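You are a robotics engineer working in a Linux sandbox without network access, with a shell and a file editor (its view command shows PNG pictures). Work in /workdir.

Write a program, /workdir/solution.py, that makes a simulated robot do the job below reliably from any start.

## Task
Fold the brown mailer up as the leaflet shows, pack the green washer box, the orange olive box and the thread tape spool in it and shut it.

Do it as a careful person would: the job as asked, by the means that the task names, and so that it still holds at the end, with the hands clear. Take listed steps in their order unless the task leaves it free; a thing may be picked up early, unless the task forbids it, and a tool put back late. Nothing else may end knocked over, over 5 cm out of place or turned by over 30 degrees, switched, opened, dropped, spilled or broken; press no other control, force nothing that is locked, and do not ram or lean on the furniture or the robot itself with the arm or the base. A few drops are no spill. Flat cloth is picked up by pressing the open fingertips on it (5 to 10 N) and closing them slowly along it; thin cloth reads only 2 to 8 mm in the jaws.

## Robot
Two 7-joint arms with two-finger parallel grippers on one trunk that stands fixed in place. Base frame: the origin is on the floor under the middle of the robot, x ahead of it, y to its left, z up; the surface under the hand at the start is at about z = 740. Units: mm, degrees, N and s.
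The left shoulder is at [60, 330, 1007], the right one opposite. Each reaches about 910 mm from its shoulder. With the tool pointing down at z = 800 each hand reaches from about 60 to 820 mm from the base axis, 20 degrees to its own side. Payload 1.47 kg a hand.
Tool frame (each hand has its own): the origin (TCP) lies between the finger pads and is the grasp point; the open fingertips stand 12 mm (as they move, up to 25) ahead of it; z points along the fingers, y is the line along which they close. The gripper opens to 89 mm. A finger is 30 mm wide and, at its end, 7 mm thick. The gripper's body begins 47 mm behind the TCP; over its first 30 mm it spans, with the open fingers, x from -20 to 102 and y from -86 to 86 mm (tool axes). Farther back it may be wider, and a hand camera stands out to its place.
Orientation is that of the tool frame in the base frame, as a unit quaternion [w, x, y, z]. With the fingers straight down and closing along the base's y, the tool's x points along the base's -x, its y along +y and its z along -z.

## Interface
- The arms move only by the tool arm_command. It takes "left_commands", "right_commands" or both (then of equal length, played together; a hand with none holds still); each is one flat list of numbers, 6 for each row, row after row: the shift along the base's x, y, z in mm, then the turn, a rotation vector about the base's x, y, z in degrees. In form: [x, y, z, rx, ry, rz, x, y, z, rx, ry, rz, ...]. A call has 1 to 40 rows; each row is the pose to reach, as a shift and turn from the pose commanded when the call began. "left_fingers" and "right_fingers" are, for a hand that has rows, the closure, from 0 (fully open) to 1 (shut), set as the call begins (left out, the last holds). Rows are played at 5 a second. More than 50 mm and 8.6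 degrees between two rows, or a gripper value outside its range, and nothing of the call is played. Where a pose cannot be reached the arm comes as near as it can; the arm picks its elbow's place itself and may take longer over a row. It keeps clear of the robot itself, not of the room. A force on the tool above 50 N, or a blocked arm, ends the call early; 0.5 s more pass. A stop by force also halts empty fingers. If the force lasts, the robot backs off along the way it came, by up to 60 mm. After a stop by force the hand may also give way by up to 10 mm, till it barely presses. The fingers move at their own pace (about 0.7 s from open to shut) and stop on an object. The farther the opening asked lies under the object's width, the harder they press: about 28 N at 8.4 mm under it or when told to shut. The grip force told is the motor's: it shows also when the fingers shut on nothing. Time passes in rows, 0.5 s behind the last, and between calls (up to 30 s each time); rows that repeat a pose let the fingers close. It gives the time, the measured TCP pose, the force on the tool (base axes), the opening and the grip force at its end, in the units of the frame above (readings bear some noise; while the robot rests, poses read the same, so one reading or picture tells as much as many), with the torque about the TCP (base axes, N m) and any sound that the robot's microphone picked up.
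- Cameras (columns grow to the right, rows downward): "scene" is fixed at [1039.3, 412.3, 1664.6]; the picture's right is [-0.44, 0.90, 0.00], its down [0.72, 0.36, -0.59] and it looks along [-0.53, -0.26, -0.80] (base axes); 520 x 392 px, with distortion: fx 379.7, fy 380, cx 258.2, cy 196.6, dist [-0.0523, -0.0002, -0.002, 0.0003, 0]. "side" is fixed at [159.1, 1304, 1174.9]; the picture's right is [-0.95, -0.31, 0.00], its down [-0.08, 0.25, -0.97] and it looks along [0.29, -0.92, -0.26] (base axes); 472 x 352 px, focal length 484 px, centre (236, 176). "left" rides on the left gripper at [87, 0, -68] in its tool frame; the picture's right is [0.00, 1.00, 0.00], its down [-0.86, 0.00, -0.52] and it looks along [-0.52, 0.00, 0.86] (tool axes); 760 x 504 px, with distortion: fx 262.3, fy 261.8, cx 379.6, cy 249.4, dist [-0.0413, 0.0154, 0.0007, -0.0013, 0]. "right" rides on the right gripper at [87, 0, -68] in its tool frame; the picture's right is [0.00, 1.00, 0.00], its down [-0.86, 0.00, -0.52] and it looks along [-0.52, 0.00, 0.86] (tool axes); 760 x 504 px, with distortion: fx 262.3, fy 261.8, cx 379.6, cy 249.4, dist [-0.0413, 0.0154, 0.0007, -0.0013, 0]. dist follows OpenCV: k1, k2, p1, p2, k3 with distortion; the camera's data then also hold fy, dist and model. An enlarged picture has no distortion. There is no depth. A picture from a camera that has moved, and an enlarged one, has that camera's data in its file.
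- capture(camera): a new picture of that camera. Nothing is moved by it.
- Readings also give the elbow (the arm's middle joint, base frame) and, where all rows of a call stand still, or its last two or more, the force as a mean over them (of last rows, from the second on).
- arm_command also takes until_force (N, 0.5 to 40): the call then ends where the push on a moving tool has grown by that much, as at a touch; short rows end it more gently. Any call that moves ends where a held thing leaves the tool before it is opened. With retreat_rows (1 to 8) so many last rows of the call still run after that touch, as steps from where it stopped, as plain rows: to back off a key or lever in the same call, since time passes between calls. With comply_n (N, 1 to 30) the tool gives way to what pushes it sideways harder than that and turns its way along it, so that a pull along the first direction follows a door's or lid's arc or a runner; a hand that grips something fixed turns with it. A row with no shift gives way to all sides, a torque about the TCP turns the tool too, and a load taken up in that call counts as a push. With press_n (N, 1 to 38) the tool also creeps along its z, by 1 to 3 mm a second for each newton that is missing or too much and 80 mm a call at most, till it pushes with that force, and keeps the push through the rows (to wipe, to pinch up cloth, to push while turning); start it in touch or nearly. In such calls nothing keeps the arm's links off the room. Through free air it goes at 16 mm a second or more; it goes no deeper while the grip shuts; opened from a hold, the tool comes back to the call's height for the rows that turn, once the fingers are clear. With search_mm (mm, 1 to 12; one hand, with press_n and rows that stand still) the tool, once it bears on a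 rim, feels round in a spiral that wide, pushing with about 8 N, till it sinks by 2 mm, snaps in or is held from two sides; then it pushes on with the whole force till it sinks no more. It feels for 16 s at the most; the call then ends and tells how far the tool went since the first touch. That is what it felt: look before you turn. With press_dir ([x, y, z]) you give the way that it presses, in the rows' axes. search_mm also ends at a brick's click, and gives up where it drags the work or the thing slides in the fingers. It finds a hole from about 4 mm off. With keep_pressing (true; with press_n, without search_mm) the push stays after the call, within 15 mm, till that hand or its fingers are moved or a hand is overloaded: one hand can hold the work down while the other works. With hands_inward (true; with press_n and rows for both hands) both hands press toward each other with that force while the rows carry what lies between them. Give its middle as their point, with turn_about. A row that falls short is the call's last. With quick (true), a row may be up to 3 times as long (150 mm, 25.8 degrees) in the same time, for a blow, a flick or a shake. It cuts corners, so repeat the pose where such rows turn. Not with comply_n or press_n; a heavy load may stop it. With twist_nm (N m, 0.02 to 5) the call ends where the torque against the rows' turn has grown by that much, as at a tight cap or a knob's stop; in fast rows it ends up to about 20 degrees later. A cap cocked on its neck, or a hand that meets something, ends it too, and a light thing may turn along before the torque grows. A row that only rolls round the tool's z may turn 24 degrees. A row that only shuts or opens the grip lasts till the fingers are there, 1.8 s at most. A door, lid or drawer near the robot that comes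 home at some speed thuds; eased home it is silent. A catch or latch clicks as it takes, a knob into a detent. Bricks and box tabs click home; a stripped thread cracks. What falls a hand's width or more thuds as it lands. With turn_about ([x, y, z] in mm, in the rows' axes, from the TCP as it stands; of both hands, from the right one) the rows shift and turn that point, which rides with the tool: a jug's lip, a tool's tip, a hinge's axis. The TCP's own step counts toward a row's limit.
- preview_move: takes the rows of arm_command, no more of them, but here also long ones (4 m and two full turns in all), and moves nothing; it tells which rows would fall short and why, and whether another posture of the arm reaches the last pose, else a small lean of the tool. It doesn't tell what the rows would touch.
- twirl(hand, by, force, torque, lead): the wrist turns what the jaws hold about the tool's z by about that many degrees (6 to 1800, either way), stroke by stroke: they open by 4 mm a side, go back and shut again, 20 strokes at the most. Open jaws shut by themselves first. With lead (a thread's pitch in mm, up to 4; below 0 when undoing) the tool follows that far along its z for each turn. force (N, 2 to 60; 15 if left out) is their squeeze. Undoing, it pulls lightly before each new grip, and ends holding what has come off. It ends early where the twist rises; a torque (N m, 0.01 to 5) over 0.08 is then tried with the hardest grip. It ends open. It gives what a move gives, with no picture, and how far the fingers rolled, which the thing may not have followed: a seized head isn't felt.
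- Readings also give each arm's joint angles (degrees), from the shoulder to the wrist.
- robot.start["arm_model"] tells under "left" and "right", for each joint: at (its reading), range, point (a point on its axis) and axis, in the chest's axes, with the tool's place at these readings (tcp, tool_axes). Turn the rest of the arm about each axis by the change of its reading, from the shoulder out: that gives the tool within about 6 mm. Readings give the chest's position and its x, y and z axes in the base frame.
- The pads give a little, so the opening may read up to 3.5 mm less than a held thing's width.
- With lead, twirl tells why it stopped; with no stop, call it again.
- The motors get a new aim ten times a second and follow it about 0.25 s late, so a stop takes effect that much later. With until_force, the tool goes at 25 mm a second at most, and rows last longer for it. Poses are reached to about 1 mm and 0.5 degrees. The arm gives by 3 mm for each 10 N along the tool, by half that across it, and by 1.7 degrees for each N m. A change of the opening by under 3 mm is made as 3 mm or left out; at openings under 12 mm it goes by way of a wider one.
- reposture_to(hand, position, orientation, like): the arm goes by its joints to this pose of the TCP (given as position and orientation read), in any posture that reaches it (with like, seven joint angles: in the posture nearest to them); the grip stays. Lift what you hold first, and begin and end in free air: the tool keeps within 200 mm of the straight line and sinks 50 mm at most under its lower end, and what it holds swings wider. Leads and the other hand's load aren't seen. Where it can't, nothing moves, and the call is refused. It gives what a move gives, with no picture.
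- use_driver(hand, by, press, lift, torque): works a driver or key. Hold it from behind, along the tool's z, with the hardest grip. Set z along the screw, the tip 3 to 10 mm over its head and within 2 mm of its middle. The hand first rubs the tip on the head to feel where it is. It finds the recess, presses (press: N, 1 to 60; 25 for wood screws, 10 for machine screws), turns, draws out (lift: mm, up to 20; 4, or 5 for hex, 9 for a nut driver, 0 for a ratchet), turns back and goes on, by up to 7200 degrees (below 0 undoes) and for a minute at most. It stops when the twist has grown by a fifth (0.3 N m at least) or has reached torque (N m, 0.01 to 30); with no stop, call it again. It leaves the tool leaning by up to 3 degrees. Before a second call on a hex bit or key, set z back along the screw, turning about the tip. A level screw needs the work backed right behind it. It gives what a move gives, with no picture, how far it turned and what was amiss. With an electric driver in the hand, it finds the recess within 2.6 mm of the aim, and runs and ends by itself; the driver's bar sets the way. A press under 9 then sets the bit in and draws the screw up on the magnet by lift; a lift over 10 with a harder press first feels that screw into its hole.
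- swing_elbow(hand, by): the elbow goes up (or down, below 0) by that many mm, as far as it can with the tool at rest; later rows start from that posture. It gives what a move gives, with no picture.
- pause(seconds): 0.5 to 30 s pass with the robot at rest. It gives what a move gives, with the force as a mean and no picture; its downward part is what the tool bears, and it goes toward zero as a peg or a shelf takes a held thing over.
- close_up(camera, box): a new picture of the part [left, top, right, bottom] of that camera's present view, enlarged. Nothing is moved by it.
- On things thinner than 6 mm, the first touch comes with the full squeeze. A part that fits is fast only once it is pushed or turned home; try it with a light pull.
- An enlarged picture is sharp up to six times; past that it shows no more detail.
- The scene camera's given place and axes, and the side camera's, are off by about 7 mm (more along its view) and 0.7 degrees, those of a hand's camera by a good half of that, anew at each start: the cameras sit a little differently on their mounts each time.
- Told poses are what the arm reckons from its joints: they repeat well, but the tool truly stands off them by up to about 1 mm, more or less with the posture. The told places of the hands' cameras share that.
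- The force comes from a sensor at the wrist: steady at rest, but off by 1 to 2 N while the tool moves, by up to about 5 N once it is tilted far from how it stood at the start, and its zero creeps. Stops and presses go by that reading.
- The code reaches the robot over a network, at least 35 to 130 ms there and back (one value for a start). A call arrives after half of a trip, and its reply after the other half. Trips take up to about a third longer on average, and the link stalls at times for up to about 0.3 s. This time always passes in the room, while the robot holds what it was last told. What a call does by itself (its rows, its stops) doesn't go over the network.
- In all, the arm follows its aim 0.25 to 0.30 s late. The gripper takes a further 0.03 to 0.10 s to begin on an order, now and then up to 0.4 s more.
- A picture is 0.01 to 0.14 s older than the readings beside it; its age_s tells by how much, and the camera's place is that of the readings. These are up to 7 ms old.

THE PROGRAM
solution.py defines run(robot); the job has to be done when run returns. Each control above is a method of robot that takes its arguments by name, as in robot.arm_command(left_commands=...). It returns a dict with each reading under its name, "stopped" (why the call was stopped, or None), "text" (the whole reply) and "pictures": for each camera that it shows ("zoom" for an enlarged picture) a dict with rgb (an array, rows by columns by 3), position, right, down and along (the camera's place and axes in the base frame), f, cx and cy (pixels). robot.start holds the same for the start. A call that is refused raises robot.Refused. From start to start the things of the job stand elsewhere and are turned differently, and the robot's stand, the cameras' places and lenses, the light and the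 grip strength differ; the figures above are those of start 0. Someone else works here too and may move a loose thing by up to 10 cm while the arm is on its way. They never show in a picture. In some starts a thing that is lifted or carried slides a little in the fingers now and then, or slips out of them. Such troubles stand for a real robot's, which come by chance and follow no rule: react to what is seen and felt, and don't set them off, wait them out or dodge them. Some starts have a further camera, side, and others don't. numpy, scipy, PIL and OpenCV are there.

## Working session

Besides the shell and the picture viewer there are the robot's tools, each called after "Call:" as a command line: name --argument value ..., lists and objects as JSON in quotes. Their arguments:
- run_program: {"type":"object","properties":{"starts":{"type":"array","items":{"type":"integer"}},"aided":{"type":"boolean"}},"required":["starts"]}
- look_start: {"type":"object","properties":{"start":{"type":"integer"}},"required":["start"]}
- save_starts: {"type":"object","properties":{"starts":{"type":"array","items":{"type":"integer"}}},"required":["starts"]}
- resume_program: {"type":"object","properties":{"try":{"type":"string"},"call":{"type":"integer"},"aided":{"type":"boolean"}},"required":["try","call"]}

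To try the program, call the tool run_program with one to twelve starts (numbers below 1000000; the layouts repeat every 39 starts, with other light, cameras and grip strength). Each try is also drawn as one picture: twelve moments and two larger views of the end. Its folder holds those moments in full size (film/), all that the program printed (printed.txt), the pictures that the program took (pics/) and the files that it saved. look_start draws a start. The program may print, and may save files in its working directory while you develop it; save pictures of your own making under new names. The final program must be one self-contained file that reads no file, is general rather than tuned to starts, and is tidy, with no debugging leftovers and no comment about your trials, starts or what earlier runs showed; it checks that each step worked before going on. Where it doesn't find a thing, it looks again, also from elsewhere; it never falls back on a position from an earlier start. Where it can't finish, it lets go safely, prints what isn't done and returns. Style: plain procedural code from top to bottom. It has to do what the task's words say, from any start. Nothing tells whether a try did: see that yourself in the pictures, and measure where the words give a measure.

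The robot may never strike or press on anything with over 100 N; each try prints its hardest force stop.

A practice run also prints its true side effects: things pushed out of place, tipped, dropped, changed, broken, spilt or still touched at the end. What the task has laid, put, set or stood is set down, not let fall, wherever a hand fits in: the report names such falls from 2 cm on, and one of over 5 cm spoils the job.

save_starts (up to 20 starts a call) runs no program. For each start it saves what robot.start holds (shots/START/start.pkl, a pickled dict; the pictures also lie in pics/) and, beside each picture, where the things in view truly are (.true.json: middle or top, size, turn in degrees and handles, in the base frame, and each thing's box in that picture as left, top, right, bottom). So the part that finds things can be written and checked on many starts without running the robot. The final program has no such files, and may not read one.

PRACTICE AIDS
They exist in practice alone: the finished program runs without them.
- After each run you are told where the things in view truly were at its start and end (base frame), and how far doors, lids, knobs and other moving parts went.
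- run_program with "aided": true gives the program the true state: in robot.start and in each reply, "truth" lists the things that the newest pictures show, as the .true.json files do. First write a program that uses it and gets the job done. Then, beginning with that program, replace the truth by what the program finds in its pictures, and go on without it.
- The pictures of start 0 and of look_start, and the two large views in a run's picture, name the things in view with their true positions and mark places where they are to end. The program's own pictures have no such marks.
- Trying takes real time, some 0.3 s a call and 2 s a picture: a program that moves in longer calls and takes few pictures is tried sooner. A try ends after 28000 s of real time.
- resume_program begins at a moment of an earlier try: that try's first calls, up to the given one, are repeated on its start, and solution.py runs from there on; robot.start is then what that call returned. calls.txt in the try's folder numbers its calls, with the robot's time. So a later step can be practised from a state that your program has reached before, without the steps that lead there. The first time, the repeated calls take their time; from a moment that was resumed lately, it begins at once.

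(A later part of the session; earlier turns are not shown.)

Call:
run_program --starts '[83,87,66,68,69,70,71,72]' --aided true

```text
start 83: the program ran to its end; ended at 739 s after 389 calls; force stops 0; side effects: none; picture: runs/049_start83/film.png
truly, at the start (base frame, mm): brown mailer middle [505.0, -24.0, 741.0], turned -111.0 degrees; green washer box middle [708.0, 227.0, 748.0], turned -29.0 degrees; brown mailer inside top [509.0, -26.0, 743.0], turned -111.0 degrees; orange olive box middle [455.0, 194.0, 748.0], turned 77.0 degrees; thread tape spool middle [734.0, -260.0, 748.0], turned -155.0 degrees; brown mailer right back ear middle [548.0, -164.0, 741.0], turned to 0.0 degrees (shut 90.0, open 0.0); brown mailer right wall top middle [446.0, -179.0, 741.0], turned to 0.0 degrees (shut 90.0, open 0.0); brown mailer right outer wall middle [460.0, -144.0, 741.0], turned to -0.0 degrees (shut 90.0, open 0.0); brown mailer right inner wall middle [433.0, -214.0, 741.0], turned to 0.0 degrees (shut 90.0, open 0.0); brown mailer right lid wing middle [635.0, -190.0, 741.0], turned to 0.0 degrees (shut 90.0, open 0.0); brown mailer back wall middle [591.0, -57.0, 741.0], turned to -0.0 degrees (shut 90.0, open 0.0); brown mailer right front ear middle [380.0, -100.0, 741.0], turned to -0.0 degrees (shut 90.0, open 0.0); brown mailer lid middle [674.0, -89.0, 741.0], turned to -0.0 degrees (shut 90.0, open 0.0); brown mailer front wall middle [421.0, 8.0, 741.0], turned to 0.0 degrees (shut 90.0, open 0.0); brown mailer left front ear middle [463.0, 115.0, 741.0], turned to -0.0 degrees (shut 90.0, open 0.0); brown mailer tuck flap middle [754.0, -120.0, 741.0], turned to -0.0 degrees (shut 90.0, open 0.0)
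truly, at the end (base frame, mm): brown mailer middle [435.0, -14.0, 741.0], turned -93.0 degrees; green washer box middle [466.0, -28.0, 751.0], turned -92.0 degrees; brown mailer inside top [439.0, -14.0, 743.0], turned -93.0 degrees; orange olive box middle [422.0, 31.0, 751.0], turned -2.0 degrees; thread tape spool middle [418.0, -35.0, 751.0], turned -73.0 degrees; brown mailer left wall top middle [439.0, 76.0, 811.0], turned to 89.5 degrees (shut 90.0, open 0.0); brown mailer left outer wall middle [439.0, 79.0, 776.0], turned to 89.6 degrees (shut 90.0, open 0.0); brown mailer left front ear middle [407.0, 77.0, 775.0], turned to 89.5 degrees (shut 90.0, open 0.0); brown mailer left lid wing middle [440.0, 67.0, 784.0], turned to 91.4 degrees (shut 90.0, open 0.0); brown mailer left inner wall middle [439.0, 72.0, 777.0], turned to 89.9 degrees (shut 90.0, open 0.0); brown mailer left back ear middle [470.0, 75.0, 774.0], turned to 89.5 degrees (shut 90.0, open 0.0); brown mailer right wall top middle [431.0, -104.0, 811.0], turned to 88.6 degrees (shut 90.0, open 0.0); brown mailer right lid wing middle [433.0, -95.0, 784.0], turned to 92.5 degrees (shut 90.0, open 0.0); brown mailer right outer wall middle [431.0, -108.0, 776.0], turned to 89.6 degrees (shut 90.0, open 0.0); brown mailer right inner wall middle [431.0, -100.0, 777.0], turned to 90.8 degrees (shut 90.0, open 0.0); brown mailer right front ear middle [399.0, -103.0, 775.0], turned to 89.5 degrees (shut 90.0, open 0.0)
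truly, parts that move: brown mailer right back ear turns from 90 (shut) to 0 (open) degrees: 0 at the start, -1 to 146.4 on the way, 89.5 at the end; brown mailer right wall top turns from 90 (shut) to 0 (open) degrees: 0 at the start, 0 to 99.4 on the way, 88.6 at the end; brown mailer right outer wall turns from 90 (shut) to 0 (open) degrees: -0 at the start, -0 to 90.4 on the way, 89.6 at the end; brown mailer right inner wall turns from 90 (shut) to 0 (open) degrees: 0 at the start, 0 to 109.3 on the way, 90.8 at the end; brown mailer right lid wing turns from 90 (shut) to 0 (open) degrees: 0 at the start, -0.3 to 168.4 on the way, 92.5 at the end; brown mailer back wall turns from 90 (shut) to 0 (open) degrees: -0 at the start, -0 to 116.1 on the way, 90.4 at the end; brown mailer right front ear turns from 90 (shut) to 0 (open) degrees: -0 at the start, -2.7 to 155.1 on the way, 89.5 at the end; brown mailer lid turns from 90 (shut) to 0 (open) degrees: -0 at the start, -16.6 to 90.3 on the way, 90.3 at the end

start 87: the program ran to its end; ended at 716 s after 375 calls; force stops 0; side effects: none; picture: runs/049_start87/film.png
truly, at the start (base frame, mm): brown mailer middle [480.0, 69.0, 741.0], turned -88.0 degrees; green washer box middle [571.0, 431.0, 748.0], turned -81.0 degrees; brown mailer inside top [484.0, 69.0, 743.0], turned -88.0 degrees; orange olive box middle [678.0, 301.0, 748.0], turned 98.0 degrees; thread tape spool middle [603.0, -138.0, 748.0], turned -133.0 degrees; brown mailer right outer wall middle [485.0, -59.0, 741.0], turned to -0.0 degrees (shut 90.0, open 0.0); brown mailer right wall top middle [486.0, -97.0, 741.0], turned to 0.0 degrees (shut 90.0, open 0.0); brown mailer right front ear middle [395.0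, -50.0, 741.0], turned to -0.0 degrees (shut 90.0, open 0.0); brown mailer right inner wall middle [488.0, -134.0, 741.0], turned to 0.0 degrees (shut 90.0, open 0.0); brown mailer right back ear middle [574.0, -43.0, 741.0], turned to 0.0 degrees (shut 90.0, open 0.0); brown mailer front wall middle [390.0, 65.0, 741.0], turned to 0.0 degrees (shut 90.0, open 0.0); brown mailer back wall middle [571.0, 72.0, 741.0], turned to -0.0 degrees (shut 90.0, open 0.0); brown mailer right lid wing middle [664.0, -32.0, 741.0], turned to 0.0 degrees (shut 90.0, open 0.0); brown mailer left inner wall middle [473.0, 272.0, 741.0], turned to 0.0 degrees (shut 90.0, open 0.0); brown mailer lid middle [661.0, 75.0, 741.0], turned to -0.0 degrees (shut 90.0, open 0.0); brown mailer left front ear middle [387.0, 181.0, 741.0], turned to -0.0 degrees (shut 90.0, open 0.0)
truly, at the end (base frame, mm): brown mailer middle [415.0, 0.0, 741.0], turned -90.0 degrees; green washer box middle [444.0, -11.0, 751.0], turned 91.0 degrees; brown mailer inside top [419.0, 0.0, 743.0], turned -90.0 degrees; orange olive box middle [400.0, 46.0, 751.0], turned 0.0 degrees; thread tape spool middle [399.0, -23.0, 751.0], turned -54.0 degrees; brown mailer left wall top middle [414.0, 90.0, 811.0], turned to 88.6 degrees (shut 90.0, open 0.0); brown mailer left outer wall middle [414.0, 93.0, 776.0], turned to 89.6 degrees (shut 90.0, open 0.0); brown mailer left lid wing middle [415.0, 81.0, 785.0], turned to 91.9 degrees (shut 90.0, open 0.0); brown mailer left front ear middle [383.0, 90.0, 775.0], turned to 89.5 degrees (shut 90.0, open 0.0); brown mailer left inner wall middle [414.0, 86.0, 777.0], turned to 90.8 degrees (shut 90.0, open 0.0); brown mailer right wall top middle [415.0, -90.0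, 811.0], turned to 88.6 degrees (shut 90.0, open 0.0); brown mailer left back ear middle [445.0, 90.0, 774.0], turned to 89.5 degrees (shut 90.0, open 0.0); brown mailer right lid wing middle [416.0, -81.0, 784.0], turned to 91.5 degrees (shut 90.0, open 0.0); brown mailer right outer wall middle [415.0, -94.0, 776.0], turned to 89.6 degrees (shut 90.0, open 0.0); brown mailer right front ear middle [383.0, -90.0, 775.0], turned to 89.5 degrees (shut 90.0, open 0.0); brown mailer right inner wall middle [415.0, -86.0, 777.0], turned to 90.8 degrees (shut 90.0, open 0.0)
truly, parts that move: brown mailer right outer wall turns from 90 (shut) to 0 (open) degrees: -0 at the start, -0 to 90.4 on the way, 89.6 at the end; brown mailer right wall top turns from 90 (shut) to 0 (open) degrees: 0 at the start, 0 to 99.5 on the way, 88.6 at the end; brown mailer right front ear turns from 90 (shut) to 0 (open) degrees: -0 at the start, -2.1 to 157 on the way, 89.5 at the end; brown mailer right inner wall turns from 90 (shut) to 0 (open) degrees: 0 at the start, 0 to 109.9 on the way, 90.8 at the end; brown mailer right back ear turns from 90 (shut) to 0 (open) degrees: 0 at the start, -1.1 to 146.8 on the way, 89.5 at the end; brown mailer front wall turns from 90 (shut) to 0 (open) degrees: 0 at the start, -0.9 to 137 on the way, 89.3 at the end; brown mailer back wall turns from 90 (shut) to 0 (open) degrees: -0 at the start, -0 to 117.1 on the way, 91.1 at the end; brown mailer right lid wing turns from 90 (shut) to 0 (open) degrees: 0 at the start, 0 to 165.9 on the way, 91.5 at the end

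start 66: the program ran to its end; ended at 762 s after 387 calls; force stops 0; side effects: none; picture: runs/049_start66/film.png
truly, at the start (base frame, mm): brown mailer middle [489.0, 116.0, 741.0], turned -101.0 degrees; green washer box middle [530.0, 471.0, 748.0], turned -136.0 degrees; brown mailer inside top [493.0, 116.0, 743.0], turned -101.0 degrees; orange olive box middle [660.0, 270.0, 748.0], turned -78.0 degrees; thread tape spool middle [612.0, -190.0, 748.0], turned -31.0 degrees; brown mailer right inner wall middle [450.0, -83.0, 741.0], turned to 0.0 degrees (shut 90.0, open 0.0); brown mailer right wall top middle [457.0, -46.0, 741.0], turned to 0.0 degrees (shut 90.0, open 0.0); brown mailer right back ear middle [555.0, -14.0, 741.0], turned to 0.0 degrees (shut 90.0, open 0.0); brown mailer right outer wall middle [464.0, -9.0, 741.0], turned to -0.0 degrees (shut 90.0, open 0.0); brown mailer right lid wing middle [645.0, -24.0, 741.0], turned to 0.0 degrees (shut 90.0, open 0.0); brown mailer right front ear middle [379.0, 21.0, 741.0], turned to -0.0 degrees (shut 90.0, open 0.0); brown mailer back wall middle [579.0, 99.0, 741.0], turned to -0.0 degrees (shut 90.0, open 0.0); brown mailer left front ear middle [424.0, 247.0, 741.0], turned to -0.0 degrees (shut 90.0, open 0.0); brown mailer lid middle [666.0, 81.0, 741.0], turned to -0.0 degrees (shut 90.0, open 0.0); brown mailer front wall middle [400.0, 134.0, 741.0], turned to 0.0 degrees (shut 90.0, open 0.0); brown mailer left outer wall middle [514.0, 242.0, 741.0], turned to -0.0 degrees (shut 90.0, open 0.0)
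truly, at the end (base frame, mm): brown mailer middle [435.0, -14.0, 741.0], turned -92.0 degrees; green washer box middle [462.0, -27.0, 751.0], turned 88.0 degrees; brown mailer inside top [439.0, -14.0, 743.0], turned -92.0 degrees; orange olive box middle [423.0, 30.0, 751.0], turned 178.0 degrees; thread tape spool middle [415.0, -36.0, 751.0], turned 52.0 degrees; brown mailer left wall top middle [438.0, 76.0, 811.0], turned to 88.4 degrees (shut 90.0, open 0.0); brown mailer left outer wall middle [438.0, 79.0, 776.0], turned to 89.6 degrees (shut 90.0, open 0.0); brown mailer left lid wing middle [439.0, 67.0, 784.0], turned to 91.6 degrees (shut 90.0, open 0.0); brown mailer left inner wall middle [438.0, 72.0, 777.0], turned to 91.0 degrees (shut 90.0, open 0.0); brown mailer left front ear middle [406.0, 77.0, 775.0], turned to 89.5 degrees (shut 90.0, open 0.0); brown mailer right wall top middle [431.0, -104.0, 811.0], turned to 88.4 degrees (shut 90.0, open 0.0); brown mailer left back ear middle [469.0, 75.0, 774.0], turned to 89.5 degrees (shut 90.0, open 0.0); brown mailer right lid wing middle [432.0, -95.0, 784.0], turned to 91.4 degrees (shut 90.0, open 0.0); brown mailer right outer wall middle [431.0, -108.0, 776.0], turned to 89.6 degrees (shut 90.0, open 0.0); brown mailer right front ear middle [400.0, -103.0, 775.0], turned to 89.5 degrees (shut 90.0, open 0.0); brown mailer right inner wall middle [431.0, -100.0, 777.0], turned to 91.0 degrees (shut 90.0, open 0.0)
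truly, parts that move: brown mailer right inner wall turns from 90 (shut) to 0 (open) degrees: 0 at the start, 0 to 109 on the way, 91 at the end; brown mailer right wall top turns from 90 (shut) to 0 (open) degrees: 0 at the start, 0 to 99.6 on the way, 88.4 at the end; brown mailer right back ear turns from 90 (shut) to 0 (open) degrees: 0 at the start, -1.2 to 145.8 on the way, 89.5 at the end; brown mailer right outer wall turns from 90 (shut) to 0 (open) degrees: -0 at the start, -0.2 to 90.4 on the way, 89.6 at the end; brown mailer right lid wing turns from 90 (shut) to 0 (open) degrees: 0 at the start, -0.4 to 166.3 on the way, 91.4 at the end; brown mailer right front ear turns from 90 (shut) to 0 (open) degrees: -0 at the start, -1.6 to 155.7 on the way, 89.5 at the end; brown mailer back wall turns from 90 (shut) to 0 (open) degrees: -0 at the start, -0 to 116.2 on the way, 91.1 at the end; brown mailer left front ear turns from 90 (shut) to 0 (open) degrees: -0 at the start, -1.6 to 155.2 on the way, 89.5 at the end

start 68: the program ran to its end; ended at 730 s after 375 calls; force stops 0; side effects: none; picture: runs/049_start68/film.png
truly, at the start (base frame, mm): brown mailer middle [602.0, -3.0, 741.0], turned -54.0 degrees; green washer box middle [762.0, 241.0, 748.0], turned 44.0 degrees; brown mailer inside top [605.0, -1.0, 743.0], turned -54.0 degrees; orange olive box middle [697.0, 354.0, 748.0], turned 139.0 degrees; thread tape spool middle [608.0, -342.0, 748.0], turned -26.0 degrees; brown mailer left lid wing middle [684.0, 190.0, 741.0], turned to 0.0 degrees (shut 90.0, open 0.0); brown mailer front wall middle [529.0, -56.0, 741.0], turned to 0.0 degrees (shut 90.0, open 0.0); brown mailer left back ear middle [606.0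, 143.0, 741.0], turned to 0.0 degrees (shut 90.0, open 0.0); brown mailer left inner wall middle [482.0, 161.0, 741.0], turned to -0.0 degrees (shut 90.0, open 0.0); brown mailer right front ear middle [598.0, -149.0, 741.0], turned to -0.0 degrees (shut 90.0, open 0.0); brown mailer left wall top middle [504.0, 131.0, 741.0], turned to -0.0 degrees (shut 90.0, open 0.0); brown mailer left outer wall middle [526.0, 100.0, 741.0], turned to 0.0 degrees (shut 90.0, open 0.0); brown mailer left front ear middle [462.0, 37.0, 741.0], turned to -0.0 degrees (shut 90.0, open 0.0); brown mailer right outer wall middle [678.0, -106.0, 741.0], turned to 0.0 degrees (shut 90.0, open 0.0); brown mailer lid middle [748.0, 104.0, 741.0], turned to -0.0 degrees (shut 90.0, open 0.0); brown mailer back wall middle [676.0, 51.0, 741.0], turned to -0.0 degrees (shut 90.0, open 0.0)
truly, at the end (base frame, mm): brown mailer middle [487.0, -44.0, 741.0], turned -98.0 degrees; green washer box middle [512.0, -62.0, 751.0], turned -99.0 degrees; brown mailer inside top [491.0, -45.0, 743.0], turned -98.0 degrees; orange olive box middle [479.0, 1.0, 751.0], turned -9.0 degrees; thread tape spool middle [465.0, -64.0, 751.0], turned 58.0 degrees; brown mailer left wall top middle [500.0, 45.0, 811.0], turned to 88.5 degrees (shut 90.0, open 0.0); brown mailer left outer wall middle [501.0, 48.0, 776.0], turned to 89.6 degrees (shut 90.0, open 0.0); brown mailer left lid wing middle [500.0, 36.0, 784.0], turned to 92.5 degrees (shut 90.0, open 0.0); brown mailer left front ear middle [469.0, 49.0, 775.0], turned to 89.5 degrees (shut 90.0, open 0.0); brown mailer left inner wall middle [500.0, 41.0, 777.0], turned to 90.9 degrees (shut 90.0, open 0.0); brown mailer left back ear middle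 [531.0, 40.0, 774.0], turned to 89.5 degrees (shut 90.0, open 0.0); brown mailer right wall top middle [474.0, -134.0, 811.0], turned to 88.7 degrees (shut 90.0, open 0.0); brown mailer right lid wing middle [476.0, -125.0, 784.0], turned to 91.6 degrees (shut 90.0, open 0.0); brown mailer right outer wall middle [474.0, -137.0, 776.0], turned to 89.6 degrees (shut 90.0, open 0.0); brown mailer right inner wall middle [475.0, -130.0, 777.0], turned to 90.7 degrees (shut 90.0, open 0.0); brown mailer right front ear middle [443.0, -129.0, 775.0], turned to 89.5 degrees (shut 90.0, open 0.0)
truly, parts that move: brown mailer left lid wing turns from 90 (shut) to 0 (open) degrees: 0 at the start, 0 to 167.9 on the way, 92.5 at the end; brown mailer front wall turns from 90 (shut) to 0 (open) degrees: 0 at the start, -0.1 to 136.3 on the way, 89.3 at the end; brown mailer left back ear turns from 90 (shut) to 0 (open) degrees: 0 at the start, -4.5 to 146 on the way, 89.5 at the end; brown mailer left inner wall turns from 90 (shut) to 0 (open) degrees: -0 at the start, -0 to 109.4 on the way, 90.9 at the end; brown mailer right front ear turns from 90 (shut) to 0 (open) degrees: -0 at the start, -1.5 to 154.5 on the way, 89.5 at the end; brown mailer left wall top turns from 90 (shut) to 0 (open) degrees: -0 at the start, -0 to 99.5 on the way, 88.5 at the end; brown mailer left outer wall turns from 90 (shut) to 0 (open) degrees: 0 at the start, 0 to 90.4 on the way, 89.6 at the end; brown mailer left front ear turns from 90 (shut) to 0 (open) degrees: -0 at the start, -1.5 to 156.4 on the way, 89.5 at the end

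start 69: the program ran to its end; ended at 749 s after 403 calls; force stops 0; side effects: none; picture: runs/049_start69/film.png
truly, at the start (base frame, mm): brown mailer middle [422.0, 22.0, 741.0], turned -98.0 degrees; green washer box middle [346.0, 360.0, 748.0], turned -110.0 degrees; brown mailer inside top [426.0, 22.0, 743.0], turned -98.0 degrees; orange olive box middle [558.0, 215.0, 748.0], turned 54.0 degrees; thread tape spool middle [448.0, -351.0, 748.0], turned -153.0 degrees; brown mailer right outer wall middle [404.0, -104.0, 741.0], turned to -0.0 degrees (shut 90.0, open 0.0); brown mailer left wall top middle [444.0, 187.0, 741.0], turned to 0.0 degrees (shut 90.0, open 0.0); brown mailer left inner wall middle [449.0, 224.0, 741.0], turned to 0.0 degrees (shut 90.0, open 0.0); brown mailer left outer wall middle [439.0, 149.0, 741.0], turned to -0.0 degrees (shut 90.0, open 0.0); brown mailer right wall top middle [399.0, -142.0, 741.0], turned to 0.0 degrees (shut 90.0, open 0.0); brown mailer right front ear middle [317.0, -79.0, 741.0], turned to -0.0 degrees (shut 90.0, open 0.0); brown mailer left front ear middle [348.0, 149.0, 741.0], turned to -0.0 degrees (shut 90.0, open 0.0); brown mailer right inner wall middle [394.0, -179.0, 741.0], turned to 0.0 degrees (shut 90.0, open 0.0); brown mailer right back ear middle [495.0, -104.0, 741.0], turned to 0.0 degrees (shut 90.0, open 0.0); brown mailer left back ear middle [526.0, 124.0, 741.0], turned to 0.0 degrees (shut 90.0, open 0.0); brown mailer front wall middle [332.0, 35.0, 741.0], turned to 0.0 degrees (shut 90.0, open 0.0)
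truly, at the end (base frame, mm): brown mailer middle [417.0, -1.0, 741.0], turned -90.0 degrees; green washer box middle [446.0, -12.0, 751.0], turned 93.0 degrees; brown mailer inside top [421.0, -1.0, 743.0], turned -90.0 degrees; orange olive box middle [402.0, 44.0, 751.0], turned 1.0 degrees; thread tape spool middle [401.0, -24.0, 751.0], turned -49.0 degrees; brown mailer left wall top middle [417.0, 89.0, 811.0], turned to 90.2 degrees (shut 90.0, open 0.0); brown mailer left outer wall middle [417.0, 92.0, 776.0], turned to 89.6 degrees (shut 90.0, open 0.0); brown mailer left lid wing middle [418.0, 80.0, 784.0], turned to 92.2 degrees (shut 90.0, open 0.0); brown mailer left front ear middle [385.0, 89.0, 775.0], turned to 89.5 degrees (shut 90.0, open 0.0); brown mailer left inner wall middle [417.0, 85.0, 777.0], turned to 89.2 degrees (shut 90.0, open 0.0); brown mailer right wall top middle [417.0, -91.0, 811.0], turned to 90.2 degrees (shut 90.0, open 0.0); brown mailer left back ear middle [447.0, 89.0, 774.0], turned to 89.5 degrees (shut 90.0, open 0.0); brown mailer right lid wing middle [418.0, -82.0, 784.0], turned to 92.2 degrees (shut 90.0, open 0.0); brown mailer right outer wall middle [417.0, -95.0, 776.0], turned to 89.6 degrees (shut 90.0, open 0.0); brown mailer right front ear middle [385.0, -91.0, 775.0], turned to 89.5 degrees (shut 90.0, open 0.0); brown mailer right inner wall middle [417.0, -87.0, 777.0], turned to 89.2 degrees (shut 90.0, open 0.0)
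truly, parts that move: brown mailer right outer wall turns from 90 (shut) to 0 (open) degrees: -0 at the start, -0.2 to 90.4 on the way, 89.6 at the end; brown mailer left wall top turns from 90 (shut) to 0 (open) degrees: 0 at the start, 0 to 99.4 on the way, 90.2 at the end; brown mailer left inner wall turns from 90 (shut) to 0 (open) degrees: 0 at the start, 0 to 109 on the way, 89.2 at the end; brown mailer left outer wall turns from 90 (shut) to 0 (open) degrees: -0 at the start, -0 to 90.4 on the way, 89.6 at the end; brown mailer right wall top turns from 90 (shut) to 0 (open) degrees: 0 at the start, 0 to 99.5 on the way, 90.2 at the end; brown mailer right front ear turns from 90 (shut) to 0 (open) degrees: -0 at the start, -1.8 to 156 on the way, 89.5 at the end; brown mailer left front ear turns from 90 (shut) to 0 (open) degrees: -0 at the start, -1.8 to 156.4 on the way, 89.5 at the end; brown mailer right inner wall turns from 90 (shut) to 0 (open) degrees: 0 at the start, 0 to 108.9 on the way, 89.2 at the end

start 70: the program ran to its end; ended at 783 s after 404 calls; force stops 0; side effects: none; picture: runs/049_start70/film.png
truly, at the start (base frame, mm): brown mailer middle [626.0, 163.0, 741.0], turned 103.0 degrees; green washer box middle [482.0, 297.0, 748.0], turned 17.0 degrees; brown mailer inside top [622.0, 163.0, 743.0], turned 103.0 degrees; orange olive box middle [491.0, 446.0, 748.0], turned 64.0 degrees; thread tape spool middle [555.0, -161.0, 748.0], turned 30.0 degrees; brown mailer left lid wing middle [474.0, 18.0, 741.0], turned to 0.0 degrees (shut 90.0, open 0.0); brown mailer left back ear middle [564.0, 31.0, 741.0], turned to 0.0 degrees (shut 90.0, open 0.0); brown mailer lid middle [450.0, 123.0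, 741.0], turned to -0.0 degrees (shut 90.0, open 0.0); brown mailer tuck flap middle [366.0, 104.0, 741.0], turned to -0.0 degrees (shut 90.0, open 0.0); brown mailer back wall middle [537.0, 143.0, 741.0], turned to -0.0 degrees (shut 90.0, open 0.0); brown mailer left outer wall middle [654.0, 39.0, 741.0], turned to -0.0 degrees (shut 90.0, open 0.0); brown mailer left wall top middle [663.0, 2.0, 741.0], turned to 0.0 degrees (shut 90.0, open 0.0); brown mailer left inner wall middle [671.0, -35.0, 741.0], turned to 0.0 degrees (shut 90.0, open 0.0); brown mailer right inner wall middle [581.0, 361.0, 741.0], turned to 0.0 degrees (shut 90.0, open 0.0); brown mailer right back ear middle [513.0, 256.0, 741.0], turned to 0.0 degrees (shut 90.0, open 0.0); brown mailer right wall top middle [589.0, 325.0, 741.0], turned to 0.0 degrees (shut 90.0, open 0.0)
truly, at the end (base frame, mm): brown mailer middle [485.0, -43.0, 741.0], turned -98.0 degrees; green washer box middle [513.0, -58.0, 751.0], turned -97.0 degrees; brown mailer inside top [489.0, -44.0, 743.0], turned -98.0 degrees; orange olive box middle [477.0, 4.0, 751.0], turned -7.0 degrees; thread tape spool middle [465.0, -61.0, 751.0], turned 108.0 degrees; brown mailer left wall top middle [497.0, 46.0, 811.0], turned to 88.7 degrees (shut 90.0, open 0.0); brown mailer left outer wall middle [498.0, 50.0, 776.0], turned to 89.6 degrees (shut 90.0, open 0.0); brown mailer left lid wing middle [497.0, 38.0, 784.0], turned to 90.6 degrees (shut 90.0, open 0.0); brown mailer left front ear middle [466.0, 51.0, 775.0], turned to 89.5 degrees (shut 90.0, open 0.0); brown mailer left inner wall middle [497.0, 43.0, 777.0], turned to 90.7 degrees (shut 90.0, open 0.0); brown mailer right wall top middle [472.0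, -132.0, 811.0], turned to 88.9 degrees (shut 90.0, open 0.0); brown mailer left back ear middle [527.0, 42.0, 774.0], turned to 89.5 degrees (shut 90.0, open 0.0); brown mailer right lid wing middle [474.0, -124.0, 784.0], turned to 91.7 degrees (shut 90.0, open 0.0); brown mailer right outer wall middle [472.0, -136.0, 776.0], turned to 89.6 degrees (shut 90.0, open 0.0); brown mailer right front ear middle [441.0, -128.0, 775.0], turned to 89.5 degrees (shut 90.0, open 0.0); brown mailer right inner wall middle [473.0, -129.0, 777.0], turned to 90.5 degrees (shut 90.0, open 0.0)
truly, parts that move: brown mailer left lid wing turns from 90 (shut) to 0 (open) degrees: 0 at the start, 0 to 168 on the way, 90.6 at the end; brown mailer left back ear turns from 90 (shut) to 0 (open) degrees: 0 at the start, -4.2 to 143.7 on the way, 89.5 at the end; brown mailer lid turns from 90 (shut) to 0 (open) degrees: -0 at the start, -16.8 to 90 on the way, 90 at the end; brown mailer tuck flap turns from 90 (shut) to 0 (open) degrees: -0 at the start, -0 to 110.5 on the way, 89.7 at the end; brown mailer back wall turns from 90 (shut) to 0 (open) degrees: -0 at the start, -0 to 116.5 on the way, 91.1 at the end; brown mailer left outer wall turns from 90 (shut) to 0 (open) degrees: -0 at the start, -0 to 90.4 on the way, 89.6 at the end; brown mailer left wall top turns from 90 (shut) to 0 (open) degrees: 0 at the start, 0 to 99.5 on the way, 88.7 at the end; brown mailer left inner wall turns from 90 (shut) to 0 (open) degrees: 0 at the start, 0 to 107 on the way, 90.7 at the end

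start 71: the program ran to its end; ended at 686 s after 360 calls; force stops 0; side effects: none; picture: runs/049_start71/film.png
truly, at the start (base frame, mm): brown mailer middle [457.0, 11.0, 741.0], turned -118.0 degrees; green washer box middle [459.0, 287.0, 748.0], turned -101.0 degrees; brown mailer inside top [460.0, 9.0, 743.0], turned -118.0 degrees; orange olive box middle [548.0, 378.0, 748.0], turned -113.0 degrees; thread tape spool middle [486.0, -278.0, 748.0], turned -28.0 degrees; brown mailer right back ear middle [483.0, -133.0, 741.0], turned to 0.0 degrees (shut 90.0, open 0.0); brown mailer right wall top middle [380.0, -136.0, 741.0], turned to 0.0 degrees (shut 90.0, open 0.0); brown mailer right outer wall middle [397.0, -102.0, 741.0], turned to -0.0 degrees (shut 90.0, open 0.0); brown mailer right inner wall middle [362.0, -169.0, 741.0], turned to 0.0 degrees (shut 90.0, open 0.0); brown mailer right lid wing middle [566.0, -168.0, 741.0], turned to 0.0 degrees (shut 90.0, open 0.0); brown mailer right front ear middle [324.0, -50.0, 741.0], turned to -0.0 degrees (shut 90.0, open 0.0); brown mailer back wall middle [537.0, -31.0, 741.0], turned to -0.0 degrees (shut 90.0, open 0.0); brown mailer left front ear middle [431.0, 154.0, 741.0], turned to -0.0 degrees (shut 90.0, open 0.0); brown mailer left inner wall middle [551.0, 191.0, 741.0], turned to 0.0 degrees (shut 90.0, open 0.0); brown mailer left wall top middle [533.0, 158.0, 741.0], turned to 0.0 degrees (shut 90.0, open 0.0); brown mailer lid middle [617.0, -73.0, 741.0], turned to -0.0 degrees (shut 90.0, open 0.0)
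truly, at the end (base frame, mm): brown mailer middle [413.0, 0.0, 741.0], turned -90.0 degrees; green washer box middle [447.0, -10.0, 751.0], turned 90.0 degrees; brown mailer inside top [417.0, 0.0, 743.0], turned -90.0 degrees; orange olive box middle [402.0, 46.0, 751.0], turned 180.0 degrees; thread tape spool middle [400.0, -24.0, 751.0], turned 55.0 degrees; brown mailer left wall top middle [413.0, 90.0, 811.0], turned to 89.9 degrees (shut 90.0, open 0.0); brown mailer left outer wall middle [413.0, 94.0, 776.0], turned to 89.6 degrees (shut 90.0, open 0.0); brown mailer left lid wing middle [414.0, 81.0, 784.0], turned to 91.9 degrees (shut 90.0, open 0.0); brown mailer right wall top middle [414.0, -90.0, 811.0], turned to 89.3 degrees (shut 90.0, open 0.0); brown mailer left front ear middle [381.0, 90.0, 775.0], turned to 89.5 degrees (shut 90.0, open 0.0); brown mailer left inner wall middle [413.0, 86.0, 777.0], turned to 89.5 degrees (shut 90.0, open 0.0); brown mailer left back ear middle [444.0, 90.0, 774.0], turned to 89.5 degrees (shut 90.0, open 0.0); brown mailer right lid wing middle [415.0, -81.0, 784.0], turned to 92.2 degrees (shut 90.0, open 0.0); brown mailer right outer wall middle [414.0, -94.0, 776.0], turned to 89.6 degrees (shut 90.0, open 0.0); brown mailer right front ear middle [382.0, -90.0, 775.0], turned to 89.5 degrees (shut 90.0, open 0.0); brown mailer right inner wall middle [414.0, -86.0, 777.0], turned to 90.1 degrees (shut 90.0, open 0.0)
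truly, parts that move: brown mailer right back ear turns from 90 (shut) to 0 (open) degrees: 0 at the start, -1 to 145.6 on the way, 89.5 at the end; brown mailer right wall top turns from 90 (shut) to 0 (open) degrees: 0 at the start, 0 to 99.4 on the way, 89.3 at the end; brown mailer right outer wall turns from 90 (shut) to 0 (open) degrees: -0 at the start, -0.3 to 90.4 on the way, 89.6 at the end; brown mailer right inner wall turns from 90 (shut) to 0 (open) degrees: 0 at the start, 0 to 105.5 on the way, 90.1 at the end; brown mailer right lid wing turns from 90 (shut) to 0 (open) degrees: 0 at the start, -0.2 to 168.4 on the way, 92.2 at the end; brown mailer right front ear turns from 90 (shut) to 0 (open) degrees: -0 at the start, -1.5 to 157.6 on the way, 89.5 at the end; brown mailer back wall turns from 90 (shut) to 0 (open) degrees: -0 at the start, -0 to 116.6 on the way, 91 at the end; brown mailer left front ear turns from 90 (shut) to 0 (open) degrees: -0 at the start, -1.5 to 157.3 on the way, 89.5 at the end

start 72: the program ran to its end; ended at 799 s after 415 calls; force stops 0; side effects: none; picture: runs/049_start72/film.png
truly, at the start (base frame, mm): brown mailer middle [572.0, 18.0, 741.0], turned 148.0 degrees; green washer box middle [641.0, 250.0, 748.0], turned -52.0 degrees; brown mailer inside top [570.0, 14.0, 743.0], turned 148.0 degrees; orange olive box middle [612.0, 343.0, 748.0], turned 171.0 degrees; thread tape spool middle [397.0, -373.0, 748.0], turned -151.0 degrees; brown mailer lid middle [478.0, -136.0, 741.0], turned to -0.0 degrees (shut 90.0, open 0.0); brown mailer back wall middle [524.0, -60.0, 741.0], turned to -0.0 degrees (shut 90.0, open 0.0); brown mailer right lid wing middle [386.0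, -80.0, 741.0], turned to 0.0 degrees (shut 90.0, open 0.0); brown mailer tuck flap middle [433.0, -209.0, 741.0], turned to -0.0 degrees (shut 90.0, open 0.0); brown mailer right inner wall middle [399.0, 124.0, 741.0], turned to 0.0 degrees (shut 90.0, open 0.0); brown mailer left lid wing middle [569.0, -192.0, 741.0], turned to 0.0 degrees (shut 90.0, open 0.0); brown mailer right back ear middle [427.0, 2.0, 741.0], turned to 0.0 degrees (shut 90.0, open 0.0); brown mailer right wall top middle [431.0, 105.0, 741.0], turned to 0.0 degrees (shut 90.0, open 0.0); brown mailer left back ear middle [623.0, -119.0, 741.0], turned to 0.0 degrees (shut 90.0, open 0.0); brown mailer right front ear middle [521.0, 154.0, 741.0], turned to -0.0 degrees (shut 90.0, open 0.0); brown mailer right outer wall middle [463.0, 85.0, 741.0], turned to -0.0 degrees (shut 90.0, open 0.0)
truly, at the end (base frame, mm): brown mailer middle [414.0, -1.0, 741.0], turned -90.0 degrees; green washer box middle [446.0, -12.0, 751.0], turned -90.0 degrees; brown mailer inside top [418.0, -1.0, 743.0], turned -90.0 degrees; orange olive box middle [401.0, 45.0, 751.0], turned 1.0 degrees; thread tape spool middle [399.0, -22.0, 751.0], turned -55.0 degrees; brown mailer left wall top middle [414.0, 89.0, 811.0], turned to 88.6 degrees (shut 90.0, open 0.0); brown mailer left outer wall middle [414.0, 92.0, 776.0], turned to 89.6 degrees (shut 90.0, open 0.0); brown mailer left lid wing middle [416.0, 80.0, 783.0], turned to 91.5 degrees (shut 90.0, open 0.0); brown mailer left front ear middle [383.0, 89.0, 775.0], turned to 89.5 degrees (shut 90.0, open 0.0); brown mailer left inner wall middle [414.0, 85.0, 777.0], turned to 90.8 degrees (shut 90.0, open 0.0); brown mailer right wall top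 middle [414.0, -92.0, 811.0], turned to 88.6 degrees (shut 90.0, open 0.0); brown mailer left back ear middle [445.0, 89.0, 774.0], turned to 89.5 degrees (shut 90.0, open 0.0); brown mailer right outer wall middle [414.0, -95.0, 776.0], turned to 89.6 degrees (shut 90.0, open 0.0); brown mailer right lid wing middle [416.0, -82.0, 783.0], turned to 93.1 degrees (shut 90.0, open 0.0); brown mailer right front ear middle [383.0, -92.0, 775.0], turned to 89.5 degrees (shut 90.0, open 0.0); brown mailer right inner wall middle [414.0, -88.0, 777.0], turned to 90.8 degrees (shut 90.0, open 0.0)
truly, parts that move: brown mailer lid turns from 90 (shut) to 0 (open) degrees: -0 at the start, -16.7 to 90.9 on the way, 90.9 at the end; brown mailer back wall turns from 90 (shut) to 0 (open) degrees: -0 at the start, -0 to 116.9 on the way, 90.9 at the end; brown mailer right lid wing turns from 90 (shut) to 0 (open) degrees: 0 at the start, -0.2 to 169.1 on the way, 93.1 at the end; brown mailer tuck flap turns from 90 (shut) to 0 (open) degrees: -0 at the start, -0.2 to 110.9 on the way, 88.7 at the end; brown mailer right inner wall turns from 90 (shut) to 0 (open) degrees: 0 at the start, 0 to 108.6 on the way, 90.8 at the end; brown mailer left lid wing turns from 90 (shut) to 0 (open) degrees: 0 at the start, -0.4 to 167.9 on the way, 91.5 at the end; brown mailer right back ear turns from 90 (shut) to 0 (open) degrees: 0 at the start, -1 to 148.2 on the way, 89.5 at the end; brown mailer right wall top turns from 90 (shut) to 0 (open) degrees: 0 at the start, 0 to 99.3 on the way, 88.6 at the end
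```

```bash
cd /workdir && python3 odd.py 049
```

```text
== 049_start66 DONE {'lay:grasped': 2, 'lay:pegs': 1, 'orange:grasped': 2}
     orange: slip? next: @ orange olive box t=499.3 | o [682 338 106] s0.60 ERR [-2. 1.] 0
== 049_start68 DONE {'lay:grasped': 1, 'lay:pegs': 2}
== 049_start69 DONE {'lay:grasped': 3, 'lay:pegs': 1, 'thread:grasped': 2}
     left: changed 0.058 t=346.6 | r tip 
     thread: t jumped [ 470. -377.]->[ 395. -422.]
== 049_start70 DONE {'lay:grasped': 2, 'lay:pegs': 3}
== 049_start71 DONE {'lay:grasped': 1, 'lay:pegs': 1}
     left: changed 0.060 t=303.5 | r tip 
     right: changed 0.077 t=347.0 | l tip 
     close: @ mailer t=503.0 match 0.73 [417.8 -2. -89.5] ERR [ 1.1 -0.5 0.6] li=-3/-15
== 049_start72 DONE {'lay:grasped': 3, 'lay:pegs': 3}
     lay: g jumped [641. 249.]->[568. 250.]
== 049_start83 DONE {'lay:REFUSED': 1, 'lay:grasped': 2, 'lay:pegs': 2}
     lay: REFUSED t=6.2 | r tip [ 516. -195.8 969. ] err [0. 0. 0.] 0.0d F [ 0. -0.1 0.1] op 88.8 q [ -66 26 94 113 -27 
== 049_start87 DONE {'lay:grasped': 2, 'lay:pegs': 1}
     lay: t jumped [ 603. -138.]->[ 685. -107.]
     raise:  !! ['right hand out of reach, approached as far as the arm can: row 9 (row 9: the arm would meet the other arm; short by 4.0 mm and 1.0 deg
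```

```bash
cd /workdir && cat build.py && python3 build.py && wc solution.py && cat job.py head.py
```

```text
# writes the final solution.py from the parts, without the debugging lines
import re,py_compile
text=''.join(open(f).read() for f in ('head.py','core.py','see.py','lay.py','fold.py','job.py'))
text=''.join(l for l in text.splitlines(True) if not re.match(r"\s*(show\(|snap\(|note\(|mark\(|check\(|match = check\(|state\['best'\])",l))
text=text.replace("seen(state['robot'].capture(camera=h))","state['robot'].capture(camera=h)")
open('solution.py','w').write(text);py_compile.compile('solution.py',doraise=True)
assert not re.search(r'\b(show|snap|note|mark|check|seen)\(',text)
print(text.count('\n'),'lines')
1372 lines
 1372  8331 63932 solution.py


# ---------------------------------------------------------------- the job

def let_all_go():
    """Sets down whatever the hands hold, opens them and draws them back."""
    for hand in HANDS:
        if state['reply'][hand + '_finger_force'] > 5 and opening(hand) > 1:
            move({hand: pose(-120 * Z) @ aim[hand]}, mm=4, until_force=4)
        move({hand: aim[hand]}, jaws={hand: opening(hand) + 20}, rest=3)
    for hand in HANDS:
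        move({hand: aim[hand] @ pose(-100 * Z)}, mm=5, until_force=15)


def run(robot):
    begin(robot)
    to_do = ['folding the mailer up'] + [f'packing the {name}' for name in THINGS] + ['shutting the mailer']
    try:
        survey()
        fold_tray()
        to_do.pop(0)
        for name in THINGS:
            pack(name)
            to_do.pop(0)
        crease_flaps()
        shut_mailer()
        print('The mailer is folded, packed and shut.')
    except (Failed, robot.Refused) as trouble:
        print(f"Stopped: {trouble}. Not done: {', '.join(to_do)}.")
        let_all_go()
"""Folds the brown mailer, packs the three things in it and shuts it.

The flat blank is steered to the table's edge, where a finger gets under it. Its walls, ears and side
walls are folded in the leaflet's order, the things are set in, and the wings, tuck flap and lid close it.
All places come from the hands' cameras, by fitting a model of the blank and its creases to their pictures.
"""
```

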